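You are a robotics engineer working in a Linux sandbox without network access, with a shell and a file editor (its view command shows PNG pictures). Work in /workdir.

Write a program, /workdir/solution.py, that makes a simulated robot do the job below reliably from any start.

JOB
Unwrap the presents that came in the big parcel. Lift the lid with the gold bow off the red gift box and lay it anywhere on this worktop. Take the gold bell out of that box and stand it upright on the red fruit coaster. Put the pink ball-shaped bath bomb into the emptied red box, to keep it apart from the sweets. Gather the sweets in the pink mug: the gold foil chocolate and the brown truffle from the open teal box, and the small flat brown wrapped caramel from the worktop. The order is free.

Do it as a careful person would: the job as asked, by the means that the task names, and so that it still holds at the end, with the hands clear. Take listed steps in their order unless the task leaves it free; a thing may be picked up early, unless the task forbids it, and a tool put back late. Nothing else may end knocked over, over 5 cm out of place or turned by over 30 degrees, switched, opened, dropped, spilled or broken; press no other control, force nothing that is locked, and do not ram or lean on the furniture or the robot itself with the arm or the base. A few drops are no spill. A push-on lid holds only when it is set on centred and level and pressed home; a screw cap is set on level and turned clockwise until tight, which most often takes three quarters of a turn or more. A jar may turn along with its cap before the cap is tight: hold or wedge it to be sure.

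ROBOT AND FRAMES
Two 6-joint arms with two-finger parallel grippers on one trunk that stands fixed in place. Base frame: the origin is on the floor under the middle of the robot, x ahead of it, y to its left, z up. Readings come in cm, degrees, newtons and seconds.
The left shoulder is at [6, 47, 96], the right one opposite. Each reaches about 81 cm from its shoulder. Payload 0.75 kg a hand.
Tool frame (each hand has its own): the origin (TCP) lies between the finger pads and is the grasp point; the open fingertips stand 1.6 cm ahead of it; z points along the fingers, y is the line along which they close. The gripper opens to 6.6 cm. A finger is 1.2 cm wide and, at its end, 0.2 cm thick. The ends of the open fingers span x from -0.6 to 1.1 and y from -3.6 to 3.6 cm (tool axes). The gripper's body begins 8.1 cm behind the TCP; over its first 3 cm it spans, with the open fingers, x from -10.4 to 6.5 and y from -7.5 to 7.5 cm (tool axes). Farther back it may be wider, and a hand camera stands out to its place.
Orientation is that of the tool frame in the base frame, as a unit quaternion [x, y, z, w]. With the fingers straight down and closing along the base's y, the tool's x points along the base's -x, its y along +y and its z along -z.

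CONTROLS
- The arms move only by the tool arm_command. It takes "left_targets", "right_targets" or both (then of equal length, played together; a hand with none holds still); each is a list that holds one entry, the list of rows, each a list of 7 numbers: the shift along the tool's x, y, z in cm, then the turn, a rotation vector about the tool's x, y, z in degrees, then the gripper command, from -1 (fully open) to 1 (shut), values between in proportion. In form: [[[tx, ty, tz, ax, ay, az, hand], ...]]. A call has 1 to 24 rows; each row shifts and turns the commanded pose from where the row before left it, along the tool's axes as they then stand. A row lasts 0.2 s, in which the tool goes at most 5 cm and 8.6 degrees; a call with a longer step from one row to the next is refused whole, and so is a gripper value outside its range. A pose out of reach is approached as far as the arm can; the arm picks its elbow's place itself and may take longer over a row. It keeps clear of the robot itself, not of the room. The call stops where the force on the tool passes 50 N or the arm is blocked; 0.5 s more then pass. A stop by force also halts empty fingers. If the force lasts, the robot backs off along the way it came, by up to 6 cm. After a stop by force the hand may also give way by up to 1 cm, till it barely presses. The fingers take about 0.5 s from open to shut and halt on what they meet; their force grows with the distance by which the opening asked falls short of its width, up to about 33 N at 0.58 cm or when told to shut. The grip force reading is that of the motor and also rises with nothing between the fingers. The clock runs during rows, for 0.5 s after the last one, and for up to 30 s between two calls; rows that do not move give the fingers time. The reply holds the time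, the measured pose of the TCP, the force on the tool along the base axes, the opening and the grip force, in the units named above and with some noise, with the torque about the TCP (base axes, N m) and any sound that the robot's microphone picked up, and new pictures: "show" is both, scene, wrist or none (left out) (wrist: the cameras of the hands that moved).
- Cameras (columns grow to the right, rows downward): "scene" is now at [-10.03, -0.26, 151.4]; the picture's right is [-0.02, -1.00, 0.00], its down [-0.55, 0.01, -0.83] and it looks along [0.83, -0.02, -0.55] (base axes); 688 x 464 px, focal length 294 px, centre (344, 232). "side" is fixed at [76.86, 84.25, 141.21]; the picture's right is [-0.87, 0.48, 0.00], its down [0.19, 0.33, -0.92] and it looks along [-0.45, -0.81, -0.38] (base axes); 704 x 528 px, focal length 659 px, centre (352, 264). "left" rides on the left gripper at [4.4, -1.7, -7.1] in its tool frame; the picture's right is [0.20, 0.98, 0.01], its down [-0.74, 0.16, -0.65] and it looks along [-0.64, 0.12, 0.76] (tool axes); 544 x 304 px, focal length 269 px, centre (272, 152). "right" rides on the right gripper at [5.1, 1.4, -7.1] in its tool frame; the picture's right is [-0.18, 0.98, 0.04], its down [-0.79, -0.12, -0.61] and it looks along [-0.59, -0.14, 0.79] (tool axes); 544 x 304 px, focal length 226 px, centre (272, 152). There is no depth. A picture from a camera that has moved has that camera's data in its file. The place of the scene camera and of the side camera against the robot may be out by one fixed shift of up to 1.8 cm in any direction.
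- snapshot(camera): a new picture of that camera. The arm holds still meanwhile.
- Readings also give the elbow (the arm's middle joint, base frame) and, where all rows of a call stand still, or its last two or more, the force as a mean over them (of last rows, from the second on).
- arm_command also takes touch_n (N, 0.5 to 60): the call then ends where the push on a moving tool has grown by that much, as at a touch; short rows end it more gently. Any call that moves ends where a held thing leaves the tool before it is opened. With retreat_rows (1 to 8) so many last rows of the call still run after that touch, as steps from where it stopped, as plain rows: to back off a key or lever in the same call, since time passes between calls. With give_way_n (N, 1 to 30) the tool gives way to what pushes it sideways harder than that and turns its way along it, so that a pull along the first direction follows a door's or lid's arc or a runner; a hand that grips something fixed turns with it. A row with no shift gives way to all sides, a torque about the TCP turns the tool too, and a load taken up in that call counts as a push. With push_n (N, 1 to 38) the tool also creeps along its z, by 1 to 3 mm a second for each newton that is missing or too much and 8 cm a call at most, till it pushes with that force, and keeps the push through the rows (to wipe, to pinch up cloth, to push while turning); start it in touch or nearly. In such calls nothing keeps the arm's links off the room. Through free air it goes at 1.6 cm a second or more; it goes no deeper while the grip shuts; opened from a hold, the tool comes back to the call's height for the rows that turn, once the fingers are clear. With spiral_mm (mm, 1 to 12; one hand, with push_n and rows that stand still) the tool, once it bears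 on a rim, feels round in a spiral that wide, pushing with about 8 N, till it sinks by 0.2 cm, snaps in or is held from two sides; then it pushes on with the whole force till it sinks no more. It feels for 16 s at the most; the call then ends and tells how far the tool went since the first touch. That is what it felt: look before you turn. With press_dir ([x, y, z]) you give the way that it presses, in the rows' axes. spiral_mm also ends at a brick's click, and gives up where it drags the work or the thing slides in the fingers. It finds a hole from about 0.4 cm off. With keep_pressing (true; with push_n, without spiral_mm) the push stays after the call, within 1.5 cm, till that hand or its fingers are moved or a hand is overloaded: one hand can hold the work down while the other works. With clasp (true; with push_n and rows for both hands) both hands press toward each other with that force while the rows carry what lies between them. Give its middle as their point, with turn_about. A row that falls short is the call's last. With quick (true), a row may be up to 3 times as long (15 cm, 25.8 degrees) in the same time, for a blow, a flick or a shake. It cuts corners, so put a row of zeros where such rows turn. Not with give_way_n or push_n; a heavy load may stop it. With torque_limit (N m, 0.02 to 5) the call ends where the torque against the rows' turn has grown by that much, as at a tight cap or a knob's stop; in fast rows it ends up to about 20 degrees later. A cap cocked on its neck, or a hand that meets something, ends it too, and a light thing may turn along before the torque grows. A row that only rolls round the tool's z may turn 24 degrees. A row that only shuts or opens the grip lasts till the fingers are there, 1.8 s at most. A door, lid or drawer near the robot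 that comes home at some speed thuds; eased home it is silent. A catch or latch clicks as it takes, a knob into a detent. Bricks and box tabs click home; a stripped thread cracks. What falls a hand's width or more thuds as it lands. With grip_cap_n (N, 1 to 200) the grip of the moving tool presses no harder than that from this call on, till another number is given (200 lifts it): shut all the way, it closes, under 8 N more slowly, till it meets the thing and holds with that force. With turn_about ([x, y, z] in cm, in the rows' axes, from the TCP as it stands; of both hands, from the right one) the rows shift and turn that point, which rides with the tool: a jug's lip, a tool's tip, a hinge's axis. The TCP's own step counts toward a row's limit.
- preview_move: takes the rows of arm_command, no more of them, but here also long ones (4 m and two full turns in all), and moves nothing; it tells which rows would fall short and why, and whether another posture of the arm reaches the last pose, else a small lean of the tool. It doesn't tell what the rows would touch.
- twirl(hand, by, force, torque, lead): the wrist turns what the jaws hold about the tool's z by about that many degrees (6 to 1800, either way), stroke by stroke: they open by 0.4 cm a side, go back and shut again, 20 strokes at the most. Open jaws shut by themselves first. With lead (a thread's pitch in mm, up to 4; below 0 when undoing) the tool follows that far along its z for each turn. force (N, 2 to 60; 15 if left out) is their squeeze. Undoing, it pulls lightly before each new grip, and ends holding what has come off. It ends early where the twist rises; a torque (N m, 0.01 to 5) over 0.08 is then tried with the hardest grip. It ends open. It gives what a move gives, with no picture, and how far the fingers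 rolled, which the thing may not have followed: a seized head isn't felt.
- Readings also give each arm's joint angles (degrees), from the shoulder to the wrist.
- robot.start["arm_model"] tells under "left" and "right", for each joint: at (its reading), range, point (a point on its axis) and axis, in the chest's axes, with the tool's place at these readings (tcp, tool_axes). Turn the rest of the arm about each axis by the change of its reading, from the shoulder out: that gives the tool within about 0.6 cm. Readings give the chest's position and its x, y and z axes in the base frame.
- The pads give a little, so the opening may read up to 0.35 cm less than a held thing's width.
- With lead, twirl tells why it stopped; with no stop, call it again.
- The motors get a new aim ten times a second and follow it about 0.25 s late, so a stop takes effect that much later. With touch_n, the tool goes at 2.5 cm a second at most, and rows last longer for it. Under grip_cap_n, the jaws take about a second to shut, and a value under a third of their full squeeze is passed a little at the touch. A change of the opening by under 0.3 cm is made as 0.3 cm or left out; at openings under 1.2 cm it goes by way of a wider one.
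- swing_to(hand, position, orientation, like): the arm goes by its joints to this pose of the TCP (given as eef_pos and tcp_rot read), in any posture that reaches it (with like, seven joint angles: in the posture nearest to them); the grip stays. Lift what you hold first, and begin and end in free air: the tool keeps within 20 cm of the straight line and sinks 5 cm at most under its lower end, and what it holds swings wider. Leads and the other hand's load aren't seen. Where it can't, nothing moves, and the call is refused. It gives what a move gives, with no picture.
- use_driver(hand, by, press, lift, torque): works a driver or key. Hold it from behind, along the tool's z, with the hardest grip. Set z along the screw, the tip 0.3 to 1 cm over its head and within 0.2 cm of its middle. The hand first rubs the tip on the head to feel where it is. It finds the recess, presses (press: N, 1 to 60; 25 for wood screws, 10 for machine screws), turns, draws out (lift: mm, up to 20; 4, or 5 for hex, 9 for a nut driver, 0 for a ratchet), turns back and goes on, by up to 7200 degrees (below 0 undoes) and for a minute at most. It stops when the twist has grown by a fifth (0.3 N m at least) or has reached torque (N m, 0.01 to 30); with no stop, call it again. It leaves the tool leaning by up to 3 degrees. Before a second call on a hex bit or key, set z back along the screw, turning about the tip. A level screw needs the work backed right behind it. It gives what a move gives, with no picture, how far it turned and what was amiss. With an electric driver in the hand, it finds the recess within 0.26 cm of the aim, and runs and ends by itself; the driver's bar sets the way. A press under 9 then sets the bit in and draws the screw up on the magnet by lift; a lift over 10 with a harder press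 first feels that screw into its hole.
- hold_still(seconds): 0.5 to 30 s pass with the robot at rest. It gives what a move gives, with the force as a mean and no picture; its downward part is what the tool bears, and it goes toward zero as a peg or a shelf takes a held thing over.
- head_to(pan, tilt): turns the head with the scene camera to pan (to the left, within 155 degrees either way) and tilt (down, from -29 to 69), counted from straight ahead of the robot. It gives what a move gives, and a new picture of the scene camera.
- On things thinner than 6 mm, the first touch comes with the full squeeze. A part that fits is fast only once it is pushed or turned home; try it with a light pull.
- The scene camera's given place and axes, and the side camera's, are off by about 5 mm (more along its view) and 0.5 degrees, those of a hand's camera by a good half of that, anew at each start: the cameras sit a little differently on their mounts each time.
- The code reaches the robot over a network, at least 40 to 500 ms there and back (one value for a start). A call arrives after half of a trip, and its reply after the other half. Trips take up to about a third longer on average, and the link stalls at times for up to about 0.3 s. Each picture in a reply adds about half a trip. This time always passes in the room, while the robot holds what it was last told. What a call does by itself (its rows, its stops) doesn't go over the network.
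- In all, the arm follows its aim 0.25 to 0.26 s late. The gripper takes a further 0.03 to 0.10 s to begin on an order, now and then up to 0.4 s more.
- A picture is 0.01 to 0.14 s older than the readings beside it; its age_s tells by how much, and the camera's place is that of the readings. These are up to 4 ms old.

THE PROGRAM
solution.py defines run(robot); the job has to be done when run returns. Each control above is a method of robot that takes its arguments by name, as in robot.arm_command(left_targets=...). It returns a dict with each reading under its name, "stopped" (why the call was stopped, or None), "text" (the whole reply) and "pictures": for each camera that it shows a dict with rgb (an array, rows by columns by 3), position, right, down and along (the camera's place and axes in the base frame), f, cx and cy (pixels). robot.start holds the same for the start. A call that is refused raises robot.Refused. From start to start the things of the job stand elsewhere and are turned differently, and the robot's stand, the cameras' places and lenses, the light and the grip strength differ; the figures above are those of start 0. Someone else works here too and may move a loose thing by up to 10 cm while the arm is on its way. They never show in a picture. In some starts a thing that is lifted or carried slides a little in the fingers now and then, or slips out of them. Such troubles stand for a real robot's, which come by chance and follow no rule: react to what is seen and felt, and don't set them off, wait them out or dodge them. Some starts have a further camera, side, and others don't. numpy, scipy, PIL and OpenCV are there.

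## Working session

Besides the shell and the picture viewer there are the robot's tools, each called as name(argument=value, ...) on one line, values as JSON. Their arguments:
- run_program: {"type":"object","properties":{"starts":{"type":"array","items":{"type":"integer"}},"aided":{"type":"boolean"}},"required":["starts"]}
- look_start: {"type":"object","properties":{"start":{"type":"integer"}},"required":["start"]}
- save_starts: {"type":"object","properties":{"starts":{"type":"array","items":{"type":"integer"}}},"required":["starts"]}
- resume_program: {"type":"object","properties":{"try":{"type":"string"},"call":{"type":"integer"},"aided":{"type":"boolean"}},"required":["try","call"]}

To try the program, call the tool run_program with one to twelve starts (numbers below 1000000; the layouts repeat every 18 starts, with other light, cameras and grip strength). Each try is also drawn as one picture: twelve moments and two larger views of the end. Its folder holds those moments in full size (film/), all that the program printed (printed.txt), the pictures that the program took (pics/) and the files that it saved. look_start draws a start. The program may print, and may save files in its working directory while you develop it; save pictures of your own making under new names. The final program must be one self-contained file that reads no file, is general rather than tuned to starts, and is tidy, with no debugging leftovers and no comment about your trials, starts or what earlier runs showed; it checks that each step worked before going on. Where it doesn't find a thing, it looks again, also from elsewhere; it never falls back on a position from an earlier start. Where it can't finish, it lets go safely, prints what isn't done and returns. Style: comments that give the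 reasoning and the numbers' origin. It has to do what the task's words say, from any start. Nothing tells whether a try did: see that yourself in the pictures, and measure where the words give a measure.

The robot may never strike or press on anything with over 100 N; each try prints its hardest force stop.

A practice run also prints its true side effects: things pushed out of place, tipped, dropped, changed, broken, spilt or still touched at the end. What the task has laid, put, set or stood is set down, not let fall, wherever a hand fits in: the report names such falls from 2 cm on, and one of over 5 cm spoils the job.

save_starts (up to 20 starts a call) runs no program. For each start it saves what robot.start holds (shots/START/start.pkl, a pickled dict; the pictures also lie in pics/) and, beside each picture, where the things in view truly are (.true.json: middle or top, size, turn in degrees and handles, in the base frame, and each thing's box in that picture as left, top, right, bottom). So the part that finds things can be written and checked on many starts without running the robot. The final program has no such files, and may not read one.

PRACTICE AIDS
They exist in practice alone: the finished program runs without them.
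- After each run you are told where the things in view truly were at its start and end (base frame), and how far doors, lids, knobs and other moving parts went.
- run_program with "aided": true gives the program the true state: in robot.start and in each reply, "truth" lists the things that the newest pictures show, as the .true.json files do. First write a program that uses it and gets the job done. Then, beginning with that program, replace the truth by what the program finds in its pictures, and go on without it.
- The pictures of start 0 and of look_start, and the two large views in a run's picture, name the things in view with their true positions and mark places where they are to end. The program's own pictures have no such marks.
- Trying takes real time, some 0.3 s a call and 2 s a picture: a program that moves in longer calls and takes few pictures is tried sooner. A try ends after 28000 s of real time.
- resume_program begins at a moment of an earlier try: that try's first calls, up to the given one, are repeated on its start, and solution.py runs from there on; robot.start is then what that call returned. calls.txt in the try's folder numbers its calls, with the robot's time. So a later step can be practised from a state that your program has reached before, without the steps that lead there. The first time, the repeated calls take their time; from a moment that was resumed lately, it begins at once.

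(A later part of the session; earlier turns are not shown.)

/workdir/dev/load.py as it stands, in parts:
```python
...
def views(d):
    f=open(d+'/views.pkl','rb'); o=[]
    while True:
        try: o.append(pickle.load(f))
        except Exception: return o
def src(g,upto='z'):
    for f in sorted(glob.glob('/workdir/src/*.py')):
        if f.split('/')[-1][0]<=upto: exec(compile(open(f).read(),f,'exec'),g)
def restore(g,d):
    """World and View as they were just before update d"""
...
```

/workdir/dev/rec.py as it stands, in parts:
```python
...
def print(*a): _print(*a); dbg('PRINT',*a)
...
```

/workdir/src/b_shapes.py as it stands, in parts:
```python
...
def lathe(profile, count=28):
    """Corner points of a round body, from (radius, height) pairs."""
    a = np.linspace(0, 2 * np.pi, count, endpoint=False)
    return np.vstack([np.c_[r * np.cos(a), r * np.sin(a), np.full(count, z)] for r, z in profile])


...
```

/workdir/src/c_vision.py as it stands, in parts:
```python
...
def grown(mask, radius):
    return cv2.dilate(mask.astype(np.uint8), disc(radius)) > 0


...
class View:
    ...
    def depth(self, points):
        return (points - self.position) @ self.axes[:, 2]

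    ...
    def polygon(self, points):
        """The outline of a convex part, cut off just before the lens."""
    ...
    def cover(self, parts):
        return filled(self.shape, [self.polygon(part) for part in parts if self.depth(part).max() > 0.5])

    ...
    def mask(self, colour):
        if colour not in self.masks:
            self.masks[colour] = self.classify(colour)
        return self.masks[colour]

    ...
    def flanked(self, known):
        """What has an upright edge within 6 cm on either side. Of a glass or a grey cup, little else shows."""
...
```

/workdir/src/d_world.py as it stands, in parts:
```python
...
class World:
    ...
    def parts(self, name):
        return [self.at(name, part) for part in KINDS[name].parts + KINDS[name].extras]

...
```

```bash
cd /workdir && cat src/c_vision.py; cat dev/load.py dev/hmap.py dev/flshow.py
```

```text
# ------------------------------------------------------------------------------ estimation, vision

class Belief:
    """A Gaussian over named groups of unknowns."""

    def __init__(self):
        self.mean, self.cov, self.slots = np.zeros(0), np.zeros((0, 0)), {}

    def __getitem__(self, name):
        return self.mean[self.slots[name]]

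    def set(self, name, mean, spread):
        """Add a group, or start it afresh."""
        if name not in self.slots:
            self.slots[name] = len(self.mean) + np.arange(len(mean))
            self.mean, self.cov = np.pad(self.mean, (0, len(mean))), np.pad(self.cov, (0, len(mean)))
        at = self.slots[name]
        self.mean[at] = mean
        self.cov[at, :] = self.cov[:, at] = 0
        self.loosen(name, spread)

    def loosen(self, name, spread):
        at = self.slots[name]
        self.cov[at, at] += np.square(spread)

    def saved(self):
        return self.mean.copy(), self.cov.copy()

    def restore(self, saved):
        self.mean, self.cov = (part.copy() for part in saved)

    def spread(self, name):
        return np.sqrt(np.diag(self.cov)[self.slots[name]])

    def pick(self, name):
        return np.eye(len(self.mean))[self.slots[name]]

    def condition(self, h, change, cov):
        """Take in that the quantities h @ mean have changed by so much and now have this covariance."""
        prior = h @ self.cov @ h.T
        gain = np.linalg.solve(prior, h @ self.cov).T
        self.mean = self.mean + gain @ change
        self.cov = self.cov - gain @ (prior - cov) @ gain.T
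        self.cov = (self.cov + self.cov.T) / 2


def robust_fit(residuals, u, prior_info, noise, cutoff):
    """Gauss-Newton from u, with a prior about zero and Cauchy weights. Gives u and its covariance."""
    for _ in range(4):
        r = residuals(u)
        jacobian = np.stack([(residuals(u + 1e-3 * step) - r) / 1e-3 for step in np.eye(len(u))], 1)
        weights = 1 / (1 + (r / cutoff) ** 2) / noise ** 2
        cov = np.linalg.inv(prior_info + jacobian.T @ (jacobian * weights[:, None]))
        u = u - cov @ (prior_info @ u + jacobian.T @ (weights * r))
    return u, cov


def sample(image, uv):
    """The image at the pixels uv (any leading shape); 0 outside it."""
    flat = uv.reshape(-1, 2).astype(np.float32)
    rows = np.pad(flat, ((0, 256 - len(flat) % 256), (0, 0))).reshape(-1, 256, 2)
    values = cv2.remap(image.astype(np.float32, copy=False), rows, None, cv2.INTER_LINEAR)
    return values.reshape(-1, *image.shape[2:])[:len(flat)].reshape(uv.shape[:-1] + image.shape[2:])


def blurred(image, sigma):
    return cv2.GaussianBlur(image.astype(np.float32), (0, 0), sigma)


def disc(radius):
    return cv2.getStructuringElement(cv2.MORPH_ELLIPSE, (2 * int(radius) + 1,) * 2)


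def grown(mask, radius):
    return cv2.dilate(mask.astype(np.uint8), disc(radius)) > 0


def closed(mask, radius):
    return cv2.morphologyEx(mask.astype(np.uint8), cv2.MORPH_CLOSE, disc(radius)) > 0


def plugged(mask, area):
    """The mask without its holes of up to that many pixels."""
    holes = ndimage.label(~mask)[0]
    return mask | (np.bincount(holes.ravel()) < area)[holes]


def filled(shape, polygons, origin=(0, 0)):
    mask = np.zeros(shape, np.uint8)
    for polygon in polygons:
        cv2.fillConvexPoly(mask, np.round((polygon - origin) * 4).astype(np.int32), 1, shift=2)
    return mask > 0


def hull(uv):
    return cv2.convexHull(uv.astype(np.float32), returnPoints=False)[:, 0]


def outline_points(parts, project):
    """Points of the parts that lie on their common outline, their pixels and the outward normals."""
    pixels = [project(part) for part in parts]
    rings = [hull(uv) for uv in pixels]
    points, normals = [], []
    for k, (part, uv, ring) in enumerate(zip(parts, pixels, rings)):
        after = np.roll(ring, -1)
        sides = uv[after] - uv[ring]
        marks = np.r_[0, np.cumsum(length(sides))]
        at = np.interp(np.arange(0.5, 96) / 96 * marks[-1], marks, np.arange(len(marks)))
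        i, t = at.astype(int), (at % 1)[:, None]
        normal = sides[i, ::-1] * [1, -1] / length(sides[i])[:, None]
        normal *= np.sign(np.sum(normal * (uv[ring[i]] - uv.mean(0)), 1))[:, None]
        point = part[ring[i]] * (1 - t) + part[after[i]] * t
        others = [pixels[j][rings[j]].astype(np.float32) for j in range(len(parts)) if j != k]
        outer = [all(cv2.pointPolygonTest(other, tuple(map(float, p)), False) < 0 for other in others)
                 for p in project(point)]
        points.append(point[outer])
        normals.append(normal[outer])
    points = np.vstack(points)
    return points, project(points), np.vstack(normals)


class View:
    """One picture, with what is needed to tell where its camera truly was."""

    def __init__(self, camera, picture, belief, arms):
        self.camera, self.belief, self.f = camera, belief, picture["f"]
        self.rgb = np.ascontiguousarray(picture["rgb"])
        self.shape = self.rgb.shape[:2]
        self.centre = np.array([picture["cx"], picture["cy"]]) - 0.5
        u, _, vt = np.linalg.svd(np.stack([picture["right"], picture["down"], picture["along"]], 1))
        self.given = np.array(picture["position"], float), u @ vt
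        self.postures = {side: (arm.motors, arm.gap, arm.load) for side, arm in arms.items()}
        if camera in arms:
            arm = arms[camera]
            self.given = arm.read_axes.T @ (self.given[0] - arm.read_p), arm.read_axes.T @ self.given[1]
        self.smooth = blurred(self.rgb, 0.8)
        self.masks = {}
        self.glimpses = {}  # where things seem to be that were sought here
        self.refresh()

    def mount(self, calibration):
        """The camera's place and axes on what carries it."""
        return self.given[0] + calibration[-6:-3], self.given[1] @ rotation(calibration[-3:])

    def pose_for(self, calibration):
        position, axes = self.mount(calibration)
        if self.camera in self.postures:
            q = self.postures[self.camera][0]
            p, tool, _ = forward(self.camera, q + joint_error(self.camera, q, calibration))
            position, axes = p + tool @ position, tool @ axes
        wobble = self.belief["wobble"]
        return position + wobble[:3], rotation(wobble[3:]) @ axes

    def refresh(self):
        self.position, self.axes = self.pose_for(self.belief[self.camera])

    def pose_jacobian(self):
        """How the camera's shift and turn depend on all the unknowns."""
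        calibration = self.belief[self.camera]
        poses = [self.pose_for(calibration + 0.01 * step) for step in np.eye(len(calibration))]
        shifts = np.array([p - self.position for p, _ in poses])
        turns = rotation_vector(np.array([axes @ self.axes.T for _, axes in poses]))
        return np.hstack([shifts, turns]).T / 0.01 @ self.belief.pick(self.camera) + self.belief.pick("wobble")

    def depth(self, points):
        return (points - self.position) @ self.axes[:, 2]

    def project(self, points, pose=None):
        position, axes = pose or (self.position, self.axes)
        d = (points - position) @ axes
        return np.clip(d[..., :2] / np.maximum(d[..., 2:], 0.2) * self.f + self.centre, -2e4, 2e4)

    def clearest_gaze(self):
        """The line of sight, in a hand's own frame, that passes farthest from its fingers and load."""
        room = ndimage.distance_transform_edt(np.pad(~self.robot_cover(), 1))
        row, column = np.unravel_index(room.argmax(), room.shape)
        ray = self.given[1] @ np.r_[[column, row] - self.centre, self.f]
        return ray / length(ray)

    def polygon(self, points):
        """The outline of a convex part, cut off just before the lens."""
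        d = self.depth(points) - 0.4
        if d.min() < 0:
            a, b = grid(np.flatnonzero(d > 0), np.flatnonzero(d < 0))
            cuts = points[a] + (points[b] - points[a]) * (d[a] / (d[a] - d[b]))[:, None]
            points = np.vstack([points[d > 0], cuts])
        uv = self.project(points)
        return uv[hull(uv)]

    def cover(self, parts):
        return filled(self.shape, [self.polygon(part) for part in parts if self.depth(part).max() > 0.5])

    def robot_cover(self):
        """The pixels that the robot's own arms and their loads hide."""
        parts = []
        for side, (q, gap, load) in self.postures.items():
            p, tool, elbow = forward(side, q + joint_error(side, q, self.belief[side]))
            parts += [p + part @ tool.T for part in hand_parts(gap) + (load.parts if load else [])]
            if side != self.camera:
                joint = square(7.0, -3.5, 3.5)
                parts += [np.vstack([joint + elbow, joint + end]) for end in (SHOULDER[side], p - HAND * tool[:, 2])]
        return grown(self.cover(parts), 4)

    def balance(self, cast):
        """Colours as log ratios to the worktop's, which takes out the light and the camera's cast."""
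        logs = np.log(self.smooth + 3) - cast
        self.redness, self.blueness = logs[..., 0] - logs[..., 1], logs[..., 2] - logs[..., 1]
        self.light = logs.mean(2)

    def mask(self, colour):
        if colour not in self.masks:
            self.masks[colour] = self.classify(colour)
        return self.masks[colour]

    def classify(self, colour):
        """The bounds lie midway between the clusters that these goods form in such log ratios."""
        a, b = self.redness, self.blueness
        if colour == "red":
            return closed((a > 0.45) & (b < 0.62 * a), 1)
        if colour == "gold":
            return (b < -0.22) & (a < 0.35) & (self.light > 0.2)
        if colour == "red with gold":
            return closed(self.mask("red") | self.mask("gold") & closed(self.mask("red"), 14), 2)
        if colour == "green or blue":
            return (a < -0.05) & (np.hypot(a, b) > 0.2)
        if colour == "teal":
            return plugged((a < -0.28) & (b > -0.35) & (b < 0.5), 6000)
        if colour == "foil":
            # It mirrors the teal box as green, but never shows blue.
            behind = np.median(b[self.mask("teal")]) if self.mask("teal").any() else 0.1
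            return grown(plugged(closed(blurred(b, 1) < min(-0.15, behind - 0.24), 3), 600), 1)
        if colour in ("cocoa", "cocoa on teal"):
            least = 0.1 if colour == "cocoa" else -0.27
            return grown(plugged(blurred(a, 1.5) > least, 600), 2)
        if colour == "pink":
            return (a > 0.15) & (a < 0.75) & (b > a - 0.75) & (a + b > 0.22)
        if colour == "rosy":
            return a + b > 0.1
        if colour == "pale":
            return (b > 0.04) & np.where(self.light > 0.65, a < 0.45, (a + b > 0.17) & (a < 0.3) & (self.light > -0.2))
        if colour == "pale on red":
            return plugged(closed((blurred(b - a, 2) > 0.08) & (self.light > 0), 4), 600)
        if colour == "colourful":
            return closed(np.hypot(a, b) > 0.33, 2)
        if colour == "brass or wood":
            return plugged((a > 0.05) & (a < 0.65) & (b < -0.06) & (a - b > 0.26), 400)
        if colour == "wood on red":
            # In the shade only the box's red light falls on it. A glint on the brass looks alike, but has a white core.
            shade = np.clip(-self.light - 0.1, 0, 1.1)
            wood = (a > 0.05) & (a < 0.6 + 0.6 * shade) & (b < 0.1 * shade - 0.04)
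            return plugged(wood, 400) & ~grown((a < 0.04) & (self.light > 0.8), 6)
        if colour == "brownish":
            return a - b > 0.09
        if colour == "dull":
            return (np.hypot(a, b) < 0.65) & (self.light < 0.75)
        if colour == "bare":
            return self.bare()
        return self.mottled()

    def bare(self):
        """Even patches that are largely of the worktop's colour, which takes in its shadows and glare."""
        light = blurred(self.light, 1)
        tint = np.hypot(blurred(self.redness, 2), blurred(self.blueness, 2))
        edges = np.hypot(*np.gradient(light)) > 0.07
        patches = ndimage.label(~grown(self.mask("mottled") | edges, 1) & self.clear & (tint < 0.4))[0].ravel()
        sizes = np.bincount(patches)
        typical = np.bincount(patches, ((tint < 0.17) & (np.abs(light + 0.1) < 0.55)).ravel())
        good = (typical > 0.25 * sizes) & (sizes > 150)
        return closed((good[patches] & (patches > 0)).reshape(self.shape), 2)

    @property
    def scale(self):
        """About how many pixels a cm of the worktop takes."""
        return np.clip(self.f / (self.position[2] - self.belief["worktop"][0]), 4, 22)

    def flanked(self, known):
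        """What has an upright edge within 6 cm on either side. Of a glass or a grey cup, little else shows."""
        uv = np.moveaxis(np.indices(self.shape)[::-1], 0, 2)
        # All upright lines run toward the point below the lens.
        along = uv - self.project(self.position - UP)
        along /= length(along)[..., None] + 1e-6
        across, slope = along[..., ::-1] * [1, -1], np.dstack(np.gradient(self.light)[::-1])
        upright = np.abs(np.sum(slope * across, 2)) - 1.3 * np.abs(np.sum(slope * along, 2))
        edges = blurred(np.clip(upright, -0.06, 0.06) * known, 3) > 0.012
        steps = np.arange(0, 6 * self.scale, 4)
        return np.all([np.any([sample(edges, uv + sign * step * across) for step in steps], 0) for sign in (-1, 1)], 0)

    def mottled(self):
        """Where light and tint vary within 4 cm far more than on the worktop, as on crumpled foil."""
        scale = self.scale
        values = np.dstack([60 * self.light, 150 * self.redness, 150 * self.blueness])
        values = np.clip(128 + values, 0, 255).astype(np.uint8)
        level = cv2.medianBlur(values, 2 * int(1.9 * scale) + 1)
        # The camera's own grain counts for more in the dark.
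        grain = cv2.absdiff(values, level) * np.exp(0.5 * np.clip((level[..., :1] - 128.0) / 60, -2, 0.7))
        plain = self.clear & (np.hypot(self.redness, self.blueness) < 0.2) & (np.abs(self.light) < 0.7)
        grain /= 0.5 + (np.median(blurred(grain, 0.2 * scale)[plain], 0) if plain.sum() > 500 else 2.5)
        busy = np.minimum(grain[..., 0], 3) + np.minimum(length(grain[..., 1:]) / 1.5, 3)
        busy = plugged(closed(blurred(busy, 0.2 * scale) > 3.3, 0.4 * scale), 6 * scale ** 2)
        return ~grown(~busy, 0.2 * scale + 0.5) | (np.hypot(self.redness, self.blueness) > 0.5)

    def mask_edges(self, mask, uv, normals, reach):
        """How far along each normal the mask ends; nan where it does not."""
        t = np.arange(-reach - 1.5, reach + 1.6, 0.5)
        inside = sample(mask, uv[:, None] + t[:, None] * normals[:, None]) > 0.5
        ends = inside[:, 3:-3] & ~inside[:, 4:-2] & inside[:, :-6] & ~inside[:, 6:]
        t = t[3:-3] + 0.25
        return np.where(ends.any(1), t[np.where(ends, np.abs(t), np.inf).argmin(1)], np.nan)

    def contrast_edges(self, uv, normals):
        """How far along each normal the colour changes fastest, close by; nan where it is even."""
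        t = np.arange(-3.5, 3.6, 0.25)
        colours = sample(self.smooth, uv[:, None] + t[:, None] * normals[:, None])
        change, t = length(colours[:, 4:] - colours[:, :-4]), t[2:-2]
        crest = np.maximum(change - 0.8 * change.max(1, keepdims=True), 0) + 1e-9
        clear = (change.max(1) > 3) & (np.abs(t[change.argmax(1)]) < 2.6)
        return np.where(clear, crest @ t / crest.sum(1), np.nan)


class Sighting:
    """How well a thing in a given state explains the pixels of its colour in a view."""

    def __init__(self, view, kind, state, worktop, evidence):
        self.state, self.score, self.fill, self.seen = state, -1.0, 0.0, 0.0
        parts = [placed(part, state, worktop) for part in kind.parts]
        if min(view.depth(part).min() for part in parts) < 2:
            return
        polygons = [view.polygon(part) for part in parts]
        corners = np.vstack(polygons)
        area = cv2.contourArea(corners[hull(corners)].astype(np.float32))
        rim = int(np.clip(0.1 * np.sqrt(area), 2, 8))
        x0, y0 = np.clip(corners.min(0) - rim - 2, 0, view.shape[::-1]).astype(int)
        x1, y1 = np.clip(corners.max(0) + rim + 3, 0, view.shape[::-1]).astype(int)
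        if x1 <= x0 or y1 <= y0:
            return
        mask, known = (pixels[y0:y1, x0:x1] for pixels in evidence)
        body = filled(mask.shape, polygons, (x0, y0))
        self.seen = min(np.count_nonzero(body & known) / area, 1)
        if kind.hollow is not None:
            mouth = view.polygon(placed(kind.hollow, state, worktop))
            body &= ~filled(mask.shape, [mouth], (x0, y0))
            area = max(area - cv2.contourArea(mouth.astype(np.float32)), 0.1 * area)
        # Strong colours bleed by a pixel or two.
        near, far = (cv2.dilate(body.astype(np.uint8), np.ones((2 * r + 1,) * 2, np.uint8)) for r in (1, rim + 1))
        around = far > near
        shown, hits = np.count_nonzero(body & known), np.count_nonzero(body & known & mask)
        self.fill, spill = hits / max(shown, 1), np.count_nonzero(around & known & mask)
        self.score = (1.6 * hits - 0.6 * shown - (0.18 if kind.ragged else 0.27) * np.sqrt(area) / rim * spill) / area
        for part, colour, least in kind.marks:
            spot = filled(mask.shape, [view.polygon(placed(part, state, worktop))], (x0, y0)) & known
            share = np.count_nonzero(spot & view.mask(colour)[y0:y1, x0:x1]) / max(spot.sum(), 1)
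            self.score -= 0.8 * max(1 - share / least, 0) * self.seen * spot.any()
import pickle,glob,sys
def views(d):
    f=open(d+'/views.pkl','rb'); o=[]
    while True:
        try: o.append(pickle.load(f))
        except Exception: return o
def src(g,upto='z'):
    for f in sorted(glob.glob('/workdir/src/*.py')):
        if f.split('/')[-1][0]<=upto: exec(compile(open(f).read(),f,'exec'),g)
def restore(g,d):
    """World and View as they were just before update d"""
    import types,copy,numpy as np
    W=g['World'].__new__(g['World']); W.belief=g['Belief'](); W.belief.__dict__.update(copy.deepcopy(d['belief']))
    W.standing=set(d['standing']); W.casts=d['casts']; W.clutter=g['Clutter'](); W.clutter.set_heights(d['heights'].astype(int)); W.clutter.free=W.clutter.open=d['free']; W.rejected=[]; W.glimpses={}
    W.arms={}
    v=g['View'].__new__(g['View']); v.__dict__.update(d['view']); v.belief=W.belief; v.postures={}
    for s,(q,gap,l) in d['postures'].items():
        if l: L=g['Load'].__new__(g['Load']); L.__dict__.update(l); l=L
        v.postures[s]=(q,gap,l); a=g['Arm'].__new__(g['Arm']); a.side,a.belief,a.motors,a.gap,a.load,a.lens=s,W.belief,q,gap,l,d['lens'][s]; W.arms[s]=a
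    v.smooth=g['blurred'](v.rgb,0.8); v.wobble=np.zeros(6); v.masks={}; v.glimpses={}; v.refresh(); v.T=d['T']; W.enter(v)
    return W,v
# height map of a state: hmap.py state x0 x1 y0 y1
import sys; sys.path.insert(0,'/workdir/dev')
from route import *
J,W,e=job(sys.argv[1]); x0,x1,y0,y1=map(int,sys.argv[2:6])
print('  ',*[f'{y:2}' for y in range(y1,y0,-2)])
for x in range(x1,x0,-2): print(x,*[f'{W.clutter.heights[x-10,y+100]:2}' if W.clutter.heights[x-10,y+100] else ' .' if W.clutter.free[x-10,y+100] else ' ?' for y in range(y1,y0,-2)])
import sys; sys.path.insert(0,'/workdir/dev')
from load import *
src(globals()); F=pickle.load(open('/workdir/dev/fl.pkl','rb')); ims=[]; k=int(sys.argv[1])
for r in sorted(F,key=lambda r:int(r.split('start')[1])%18):
    C=Clutter(); C.votes=F[r][k].astype(np.float32); f=F[r][k+1]; C.rebuild(f)
    b,t,fl=np.moveaxis(C.votes[:,:,3:7].mean(2),2,0); sh=fl/(b+t+0.7)
    im=np.zeros(f.shape+(3,),np.uint8); im[C.free]=60; h=C.heights
    im[h>0]=cv2.applyColorMap(np.clip(h*13,0,255).astype(np.uint8),cv2.COLORMAP_JET)[h>0]; im[f]=(150,150,150)
    if len(sys.argv)>2: im[sh>float(sys.argv[2])]=(255,0,255)
    im=cv2.resize(im[8:68,28:172][::-1,::-1],None,fx=2,fy=2,interpolation=0); cv2.putText(im,f"{int(r.split('start')[1])%18} {r[:3]}",(120,115),0,.4,(0,255,255)); ims.append(np.pad(im,((0,2),(0,3),(0,0))))
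ims+=[ims[0]*0]*(-len(ims)%5)
cv2.imwrite('/tmp/m.png',np.vstack([np.hstack(ims[i:i+5]) for i in range(0,len(ims),5)]))
```

```bash
cd /workdir && ls runs/039_start159 | head -80; cat dev/route.py; cat dev/rec.py; cat dev/ed.py; cat src/b_shapes.py
```

```text
calls.txt
film
film.png
fric.txt
out.txt
pics
printed.txt
solution.py
state_102_cara.pkl
state_214_lid.pkl
state_251_bell.pkl
state_287_bath.pkl
state_28_truf.pkl
state_367_cara.pkl
state_65_foil.pkl
v01.jpg
v02.jpg
v03.jpg
v04.jpg
v05.jpg
v06.jpg
v07.jpg
v08.jpg
v09.jpg
v10.jpg
v100.jpg
v101.jpg
v102.jpg
v103.jpg
v104.jpg
v105.jpg
v106.jpg
v107.jpg
v108.jpg
v109.jpg
v11.jpg
v110.jpg
v111.jpg
v112.jpg
v113.jpg
v114.jpg
v115.jpg
v116.jpg
v117.jpg
v118.jpg
v119.jpg
v12.jpg
v120.jpg
v121.jpg
v122.jpg
v123.jpg
v124.jpg
v125.jpg
v126.jpg
v127.jpg
v128.jpg
v129.jpg
v13.jpg
v130.jpg
v14.jpg
v15.jpg
v16.jpg
v17.jpg
v18.jpg
v19.jpg
v20.jpg
v21.jpg
v22.jpg
v23.jpg
v24.jpg
v25.jpg
v26.jpg
v27.jpg
v28.jpg
v29.jpg
v30.jpg
v31.jpg
v32.jpg
v33.jpg
v34.jpg
# offline: plan each errand of recorded states and print the carried route's heights
import sys,zlib,time; sys.path.insert(0,'/workdir/dev')
from load import *
src(globals()); np.set_printoptions(precision=1,suppress=True,linewidth=220)
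def job(f):
    st=pickle.loads(zlib.decompress(open(f,'rb').read())); J=Job.__new__(Job); W=World.__new__(World); J.world=W
    J.__dict__.update(st['job']); W.__dict__.update(st['world']); W.belief=Belief(); W.belief.__dict__.update(st['belief']); W.clutter=Clutter(); W.clutter.votes[...,:st['votes'].shape[-1]]=st['votes']; W.remap(); W.arms={}
    for s in SHOULDER:
        a=Arm.__new__(Arm); a.__dict__.update(st['arms'][s]); a.belief=W.belief; a.load=None; W.arms[s]=a
    J.arms=list(W.arms.values()); return J,W,[e for e in ERRANDS if e.name==st['errand']][0]
if __name__=='__main__':
  for f in sorted(sum([glob.glob('/workdir/runs/'+a) for a in sys.argv[1:]],[])):
    J,W,e=job(f); source='gift' if e.name=='lid' else e.name
    if source not in W.standing:
        if e.name!='bell': continue
        W.put('bell',np.r_[W.at('red box')[:2],.4,0,1,1],.1)
    g=J.choose_grip(e,source); a=g.arm; p,ax=g.pose; a.load=Load(e.name,J.grip_state(source),W.worktop,p,ax); W.standing.discard(source)
    if source=='gift': W.put('red box',W.belief['gift'],.5)
    a.gap=.9*e.widths[1]; q=a.posture(p+UP*(KINDS[g.vessel].high[2]+1.5 if g.vessel else 4),ax); a.motors=q-a.error(q)
    pl,final=J.destination(e,a,a.load,a.gap); p,ax=pl.pose; low=(p+a.load.points@ax.T)[:,2].min()-W.worktop
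    rise=KINDS[pl.vessel].high[2]+2-low if pl.vessel else 3
    t=time.time(); r=np.array(plan_route(W,a,a.posture(p+(rise+1.5)*UP,ax))); t=time.time()-t
    P,A,_=forward(a.side,r); h=P[:,2]+(A[:,2]@a.load.points.T).min(1)-W.worktop; s=np.r_[0,np.cumsum(length(np.diff(P,axis=0)))]
    rm=W.clearances(a,r,a.gap,a.load)
    print(f.split('start')[1].split('/')[0],e.name[:4],final,'%.1fs cost %.1f'%(t,g.cost),P[0,:2].round(),P[-1,:2].round(),'room %.1f %.1f'%(rm[0].min(),rm[1:].min()),'h',*np.interp(np.arange(0,s[-1],3),s,h).round().astype(int))


# ---- development only: recorder
import pickle as _pk, time as _t, traceback as _tb, copy as _cp
np.set_printoptions(precision=2,suppress=True,linewidth=220)
_out=open('out.txt','w'); _vf=open('views.pkl','wb'); _D=dict(n=0,T={},calls=0,clock=0,F=0)
def dbg(*a): _out.write(f"{_D['calls']:3} "+' '.join(f'{x:.2f}' if isinstance(x,float) else str(x) for x in a)+'\n'); _out.flush()
_print=print
def print(*a): _print(*a); dbg('PRINT',*a)
_NAMES={'fruit coaster':'coaster','chocolate truffle':'truffle','wrapped caramel':'caramel','bell ornament':'bell','box lid':'lid','bath bomb':'bath bomb','foil chocolate':'foil chocolate'}
class _Robot:
    def __init__(s,r):
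        s.r=r; s.start=dict(r.start); s.Refused=r.Refused
        if 'STATE' in globals(): s.start['pictures']={c:dict(position=[0,0,0]) for c in('left','right')}
    def __getattr__(s,n):
        def f(**k):
            r=getattr(s.r,n)(**k); _D['calls']+=1; _D['clock']=r.get('clock',_D['clock']); _D['last']=r
            if r.get('pictures'):
                _D['T']={}
                for t in r.get('truth') or []:
                    if 'size' not in t: continue
                    nm=_NAMES.get(t['name']); c=np.array(t['centre'])
                    if t['name']=='gift box': nm='teal box' if t['size'][0]<11.5 else 'red box'
                    if t['name']=='mug' and t['size'][0]<11.9: nm='mug'; c=c-turn(UP,t['yaw'])@[1.9,0,0]
                    if nm: _D['T'][nm]=np.r_[c[:2],t['foot_top_z'][0],t['yaw'],t['tilt']]
            if r.get('stopped'): dbg('STOPPED',r['stopped'])
            for l in r['text'].split('\n'):
                if 'sound' in l or 'heard' in l: dbg('SOUND',l)
            return r
        return f
def _draw(W,v,seen,k=2):
    im=cv2.resize(v.rgb[...,::-1],None,fx=k,fy=k,interpolation=cv2.INTER_CUBIC)
    for n in W.standing:
        for p in W.parts(n):
            if v.depth(p).min()>1: cv2.polylines(im,[(((v.polygon(p)+.5)*k-.5)*16).astype(np.int32)],True,(0,255,0) if n in seen else (0,200,255),1,shift=4)
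    cs,_=cv2.findContours((~v.clear).astype(np.uint8),cv2.RETR_LIST,cv2.CHAIN_APPROX_SIMPLE); cv2.drawContours(im,[c*k for c in cs],-1,(255,0,0),1)
    return im if v.camera=='scene' else im[::-1,::-1]
def _wrap(cls,name):
    def deco(f):
        o=getattr(cls,name); setattr(cls,name,lambda *a,**k: f(o,*a,**k))
    return deco
def _save(W,v,tag):
    _pk.dump(dict(n=_D['n'],tag=tag,view={k:getattr(v,k) for k in('camera','f','rgb','shape','centre','given')},postures={s:(q,g,l and l.__dict__) for s,(q,g,l) in v.postures.items()},belief=W.belief.__dict__,standing=W.standing,casts=W.casts,T=v.T,lens={s:a.lens for s,a in W.arms.items()},heights=W.clutter.heights.astype(np.uint8),free=W.clutter.free),_vf); _vf.flush()
@_wrap(View,'__init__')
def _(o,v,*a): o(v,*a); v.T=dict(_D['T'])
@_wrap(World,'measure')
def _(o,W,v,n,*a):
    r=o(W,v,n,*a); _D.setdefault('chi',{}).setdefault(n,[]).append(int(min(r[0],999)) if r[1] else '-'); return r
@_wrap(World,'update')
def _(o,W,v,sought=(),**k):
    _D['n']+=1; _save(W,v,list(sought)); _D['chi']={}; seen=o(W,v,sought,**k)
    e=' '.join(f"{n[:4]}{W.at(n)-v.T[n.replace('gift','red box')][:3]}" for n in set(sought) if n in seen and n.replace('gift','red box') in v.T and len(sought)<3)
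    if k.get('within')!=4: dbg(f"view{_D['n']}",v.camera[0],('/'.join(n[:4] for n in dict.fromkeys(sought) if n) if len(sought)<3 else 'all')+':',' '.join((n[:4].upper() if n in seen else n[:4])+','.join(map(str,c)) for n,c in _D['chi'].items()),e)
    cv2.imwrite(f"v{_D['n']:02}.jpg",_draw(W,v,seen),[1,80]); return seen
@_wrap(World,'candidates')
def _(o,W,vs,n,*a):
    r=o(W,vs,n,*a); dbg('cand',n,*[x[:4] for x in r]); return r
def _plan(pl):
    q=inverse(pl.arm.side,*pl.pose); W=pl.world
    rm=W.clearances(pl.arm,q[None],pl.gap,pl.load,pl.ignore,pl.vessel)[:,0]; nm=['clutter','top']+list(W.standing-{pl.ignore})
    dbg('PLAN',pl.family.__qualname__.split('.')[0],pl.arm.side,pl.choice.round(1),'cost',pl.cost,'p',pl.pose[0].round(1),'q',q.round().astype(int),' '.join(f'{n}:{x:.1f}' for n,x in zip(nm,rm) if x<2.0))
@_wrap(Job,'choose_grip')
def _(o,J,*a): r=o(J,*a); _plan(r); a[1]=='bath bomb' and dbg('  size',J.world.belief[a[1]][4:]*[6.1,5.8]); return r
@_wrap(Job,'destination')
def _(o,J,e,arm,*a):
    r=o(J,e,arm,*a)
    if arm.load: _plan(r[0])
    return r
_ff=open('fric.txt','w')
@_wrap(Arm,'follow')
def _(o,a,*x,**k):
    m=a.motors; o(a,*x,**k); _ff.write(' '.join(f'{v:.3f}' for v in np.r_[a.side=='left',bool(a.load),m,a.motors,a.wanted,inverse(a.side,*a.aim),a.way,_D['last'][a.side+'_force']])+'\n'); _ff.flush()
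_L=[]
@_wrap(Arm,'line')
def _(o,a,*x,**k): o(a,*x,**k); _L.append('('+','.join(str(int(round(10*m))) for m in a.miss())+')')
def _peek(a,tag):
    if PEEK:
        W=_D['W']; v=W.enter(W.picture(a.side)); _D['n']+=1; _save(W,v,tag); cv2.imwrite(f"v{_D['n']:02}.jpg",_draw(W,v,()),[1,80]); dbg(f"view{_D['n']}",tag)
for _n in('approach','touch_down'):
    @_wrap(Arm,_n)
    def _(o,a,p,*x,_n=_n,**k):
        _L.clear(); r=o(a,p,*x,**k); dbg(' ',_n,r,''.join(_L),'off',a.pose[0]-p); return r
@_wrap(Arm,'shut')
def _(o,a,*x): r=o(a,*x); dbg('  shut',a.gap,_D['last'].get(a.side+'_grasp_force')); _peek(a,'shut'); return r
@_wrap(Job,'let_go')
def _(o,J,a,*x): g=a.gap; _peek(a,'letgo'); o(J,a,*x); dbg('  let go',g,a.gap)
@_wrap(Job,'shed')
def _(o,J,*a):
    _L.clear()
    try: o(J,*a)
    finally: dbg('  shed',a[1],a[0].gap,''.join(_L))
@_wrap(World,'sweets_in_mug')
def _(o,W,v):
    r=o(W,v); _D['n']+=1; _save(W,v,'inmug'); cv2.imwrite(f"v{_D['n']:02}.jpg",_draw(W,v,()),[1,80]); dbg(f"view{_D['n']}",'SWEETS',r); return r
_route=plan_route
def plan_route(W,a,goal):
    r=np.array(_route(W,a,goal)); rm=W.clearances(a,r,a.gap,a.load)
    if a.load or rm[1:,3:-3].size and rm[1:,3:-3].min()<1.5:
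        P,A,_=forward(a.side,r); h=P[:,2]+((A[:,2]@a.load.points.T).min(1) if a.load else 0)-W.worktop; s=np.r_[0,np.cumsum(length(np.diff(P,axis=0)))]
        dbg('  route',bool(a.load),'room',rm[0].min(),rm[1:].min(),'h',*np.interp(np.arange(0,s[-1],5),s,h).round().astype(int))
    return r
@_wrap(World,'__init__')
def _(o,W,*a): o(W,*a); _D['W']=W
import zlib as _z,base64 as _b
def _dump(J,e):
    W=J.world; st=dict(job={k:v for k,v in J.__dict__.items() if k not in('robot','world','arms')},world={k:v for k,v in W.__dict__.items() if k not in('robot','belief','arms','clutter')},belief=W.belief.__dict__,votes=W.clutter.votes.astype(np.float16),arms={s:{k:v for k,v in a.__dict__.items() if k not in('robot','belief','load')} for s,a in W.arms.items()},errand=e.name,calls=_D['calls'])
    open(f"state_{_D['calls']}_{e.name[:4]}.pkl",'wb').write(_z.compress(_pk.dumps(st)))
@_wrap(Job,'carry_out')
def _(o,J,e,*a):
    if _D.get('skip') and e.name!=_D['skip'] or e.name in _D.get('leave',()): return J.done.add(e.name)
    _D['skip']=None; _dump(J,e); dbg('ERRAND',e.name); return o(J,e,*a)
@_wrap(Job,'take_stock')
def _(o,J):
    if 'STATE' not in globals(): return o(J)
    st=_pk.loads(_z.decompress(_b.b64decode(STATE))); W=J.world; J.__dict__.update(st['job']); W.__dict__.update(st['world']); W.belief.__dict__.update(st['belief']); W.clutter.votes[...,:st['votes'].shape[-1]]=st['votes']; W.remap()
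    for s,a in W.arms.items(): a.__dict__.update(st['arms'][s])
    _D['skip']=st['errand']; _D['calls']=st['calls']; _D['n']=30
_run=run
def run(robot):
    t=_t.process_time()
    try: _run(_Robot(robot))
    except Exception: dbg(_tb.format_exc()); _print(_tb.format_exc()[-150:])
    dbg('END clock',_D['clock'],'cpu',_t.process_time()-t,_D['W'].belief['left'],_D['W'].belief['right'])
def sub(f,a,b,n=1):
    f='/workdir/'+(f if '/' in f else [x for x in __import__('glob').glob('src/'+f+'_*.py',root_dir='/workdir')][0]); s=open(f).read()
    assert s.count(a)==n,(f,s.count(a),a[:80]); open(f,'w').write(s.replace(a,b))
def between(f,a,b,new):
    f='/workdir/'+(f if '/' in f else [x for x in __import__('glob').glob('src/'+f+'_*.py',root_dir='/workdir')][0]); s=open(f).read()
    assert s.count(a)==1,(f,s.count(a),a); i=s.index(a); j=s.index(b,i+1) if b else len(s); open(f,'w').write(s[:i]+new+s[j:])


# ---------------------------------------------------------------------------------------- shapes

def block(xs, ys, zs):
    return np.array(list(itertools.product(xs, ys, zs)), float)


def square(side, low, high):
    return block((-side / 2, side / 2), (-side / 2, side / 2), (low, high))


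def lathe(profile, count=28):
    """Corner points of a round body, from (radius, height) pairs."""
    a = np.linspace(0, 2 * np.pi, count, endpoint=False)
    return np.vstack([np.c_[r * np.cos(a), r * np.sin(a), np.full(count, z)] for r, z in profile])


def ball(width, height):
    a = np.linspace(0.1, np.pi - 0.1, 13)
    return lathe(zip(width / 2 * np.sin(a), height / 2 * (1 - np.cos(a))))


class Kind:
    """How a thing looks: convex parts about its foot, and the colour class that fills them."""

    def __init__(self, parts, colour, period=0, size_spread=0.005, hollow=None, marks=(), extras=(), wall=0.0):
        self.parts, self.colour, self.size_spread = parts, colour, size_spread
        self.period = period  # the turn after which it looks the same; 0 for a round thing
        self.hollow = hollow  # an opening that shows another colour
        self.marks = marks  # (part, colour, least share): what tells it from things of like colour
        self.extras = list(extras)  # parts to keep clear of that are left out of the outline
        self.wall = wall  # a vessel's wall thickness
        self.ragged = colour == "mottled"  # its outline is known only roughly
        points = np.vstack(parts)
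        self.low, self.high = points.min(0), points.max(0)
        self.middle = (self.low + self.high) / 2
        self.small = self.high[1] < 3.5  # it fits into the boxes


# The goods' sizes, as measured. Each thing's own scale is estimated as well, within size_spread.
BOX_SIDE, BOX_HEIGHT, TEAL_SIDE, TEAL_HEIGHT, BOX_FLOOR = 13.05, 9.75, 10.0, 6.25, 0.4
LID_SIDE, LID_HEIGHT, LID_SEAT, BOW_SKEW = 13.8, 2.4, 7.6, 6.5
MUG_RADIUS, MUG_HEIGHT, MUG_FLOOR = 3.92, 9.6, 1.0
COASTER_HEIGHT = 0.4
LID = square(LID_SIDE, 0, LID_HEIGHT)
BOW = block((-4.2, 4.2), (-0.9, 0.9), (LID_HEIGHT, LID_HEIGHT + 1.8))
KNOT = square(5, LID_HEIGHT, LID_HEIGHT + 0.6)
MUG_HANDLE = block((MUG_RADIUS, 7.7), (-0.7, 0.7), (2.0, 8.5))
BELL_SKIRT = lathe([(3.1, 0), (3.1, 0.2), (2.15, 1.6)])
BELL_DOME = lathe([(2.15, 1.6), (1.65, 3.9), (0.8, 4.85)])
BELL_STEM = lathe([(0.36, 4.8), (0.36, 6.0), (0.46, 6.7)], 12)
BELL_KNOB = lathe([(0.46, 6.7), (0.6, 7.35), (0.24, 8.3)], 12)
KINDS = {
    "gift": Kind([square(BOX_SIDE, 0, BOX_HEIGHT), LID + LID_SEAT * UP], "red with gold", 90,
                 marks=[(KNOT + LID_SEAT * UP, "gold", 0.25)], extras=[BOW + LID_SEAT * UP]),
    "red box": Kind([square(BOX_SIDE, 0, BOX_HEIGHT)], "red", 90, wall=0.3),
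    "lid": Kind([LID], "red with gold", 90, marks=[(KNOT, "gold", 0.25)], extras=[BOW]),
    "teal box": Kind([square(TEAL_SIDE, 0, TEAL_HEIGHT)], "teal", 90, wall=0.3),
    "mug": Kind([lathe([(3.1, 0), (3.6, 0.35), (3.85, 1.2), (MUG_RADIUS, MUG_HEIGHT)])], "pink",
                hollow=lathe([(MUG_RADIUS + 0.05, MUG_HEIGHT)]), extras=[MUG_HANDLE], wall=0.45),
    "coaster": Kind([np.vstack([lathe([(1.3, 0), (1.3, COASTER_HEIGHT)], 12) + corner
                                for corner in square(6.7, 0, 0)[::2]])], "colourful", 90,
                    marks=[(square(8.8, 0, 0.4), "red", 0.3), (square(5.8, 0, 0.4), "green or blue", 0.08)]),
    "bath bomb": Kind([ball(6.1, 5.8)], "pale", size_spread=0.05, marks=[(ball(5, 5.5), "rosy", 0.3)]),
    "bell": Kind([BELL_SKIRT, BELL_DOME, BELL_STEM, BELL_KNOB], "brass or wood"),
    "truffle": Kind([ball(3.1, 2.2)], "cocoa", size_spread=0.02, marks=[(ball(2.5, 2.2), "dull", 0.6)]),
    "foil chocolate": Kind([ball(2.35, 1.8)], "foil", size_spread=0.02),
    "caramel": Kind([np.vstack([block((-4.7, 4.7), (-0.7, 0.7), (0.7,)),
                                block((-2.0, 2.0), (-1.35, 1.35), (0.3, 1.1)),
                                block((-1.7, 1.7), (-0.6, 0.6), (0, 1.8))])], "mottled", 180,
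                    marks=[(block((-4, 4), (-1, 1), (0.9,)), *mark) for mark in (("dull", 0.8), ("brownish", 0.3))]),
}
# Inside a box, glossy things mirror its colour (of the bell only the knob stands out), and its floor glares.
BOXED_KINDS = {"bell": Kind([BELL_KNOB], "wood on red"),
               "truffle": Kind(KINDS["truffle"].parts, "cocoa on teal"),
               "bath bomb": Kind(KINDS["bath bomb"].parts, "pale on red")}


def placed(points, state, worktop):
    """A thing's points in the base frame; state: x, y, foot over worktop, yaw, width and height scale."""
    a = np.radians(state[3])
    c, s = np.cos(a) * state[4], np.sin(a) * state[4]
    return points @ np.array([[c, s, 0], [-s, c, 0], [0, 0, state[5]]]) + [state[0], state[1], state[2] + worktop]


# Sections of a finger in the tool frame, measured in pictures: z, x from and to, and how far its
# inner and outer faces lie outside half the gap.
FINGER = np.array([[1.45, -0.04, 0.97, 0.0, 0.1], [-2.0, -1.18, 1.6, 0.28, 1.67], [-3.4, -1.9, 1.85, 0.45, 2.4],
                   [-5.3, -2.7, 2.9, 0.7, 2.8], [-6.4, -2.0, 2.2, 0.85, 2.85], [-8.1, -2.0, 2.0, 0.9, 2.85]])
# The rest of the hand: the fingers' rail, the motor, and the large bracket on the side of -x.
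HAND_BLOCKS = [block((-2.1, 2.1), (-7.6, 7.6), (-10.6, -8.1)), block((-3.8, 3.0), (-3.0, 3.0), (-22.0, -10.6)),
               block((-12.0, -3.8), (-2.4, 2.4), (-15.5, -9.8))]


def finger_slice(i, gap, sign):
    return np.vstack([block((x0, x1), sign * (gap / 2 + np.array([y0, y1])), (z,))
                      for z, x0, x1, y0, y1 in FINGER[i:i + 2]])


def hand_parts(gap):
    return [finger_slice(i, gap, sign) for sign in (-1, 1) for i in range(len(FINGER) - 1)] + HAND_BLOCKS


def hand_spheres(gap, lens):
    """Points along the hand's edges, each with the radius that has to stay free around it."""
    spheres = [[*(lens + [0.3, 0, -0.5]), 1.9]]
    for z in np.linspace(FINGER[0, 0], -7.5, 12):
        x0, x1, _, y = (np.interp(z, FINGER[::-1, 0], column[::-1]) for column in FINGER.T[1:])
        spheres += [[x, sign * (gap / 2 + y), z, 0] for x in (x0, x1) for sign in (-1, 1)]
    for part in HAND_BLOCKS:
        xs, ys, zs = (np.linspace(a, b, int((b - a) / step) + 2)
                      for a, b, step in zip(part.min(0), part.max(0), (3, 2.5, 7)))
        spheres += [[*point, 0.3] for point in block(xs, ys, zs) if point[2] == zs[-1] or abs(point[1]) == ys[-1]]
    return np.array(spheres)
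```

```bash
cd /workdir && cat > dev/cup.py <<'E'
import sys; sys.path.insert(0,'/workdir/dev')
from load import *
src(globals())
V=views('runs/'+sys.argv[1]); c=np.array([float(sys.argv[2]),float(sys.argv[3])]); ims=[]
for d in V[:int(sys.argv[4])]:
    W,v=restore(globals(),d); P=np.r_[c,W.worktop]+lathe([(4,0),(4,17)])
    if v.depth(P).min()<1: continue
    cov=v.cover([P])&v.clear
    if cov.sum()<800: continue
    things=v.cover([p for n in W.standing for p in W.parts(n)]); known=v.clear&~grown(things,4)
    fl=v.flanked(known); b=v.mask('bare')
    im=v.rgb[...,::-1].copy(); o=im.copy(); o[b&~fl&known]=o[b&~fl&known]*.5+[0,100,0]; o[fl&known]=o[fl&known]*.5+[100,0,100]
    cv2.polylines(o,[v.polygon(P).astype(np.int32)],True,(0,255,255))
    print(d['n'],v.camera,v.position.round(),cov.sum())
    if v.camera=='scene': im,o=im[:304,:544],o[:304,:544]
    else: im,o=im[::-1,::-1],o[::-1,::-1]
    ims.append(np.hstack([im,o]))
cv2.imwrite('/tmp/m.png',np.vstack(ims[:6]))
E
python dev/cup.py 039_start159 58.9 52.5 13
```

```text
1 scene [-11.  -1. 149.] 2746
8 left [ 14.  26. 125.] 1680
9 left [ 37.  25. 129.] 1846
10 left [ 45.  40. 130.] 5713
11 left [ 16.  44. 126.] 4046
```

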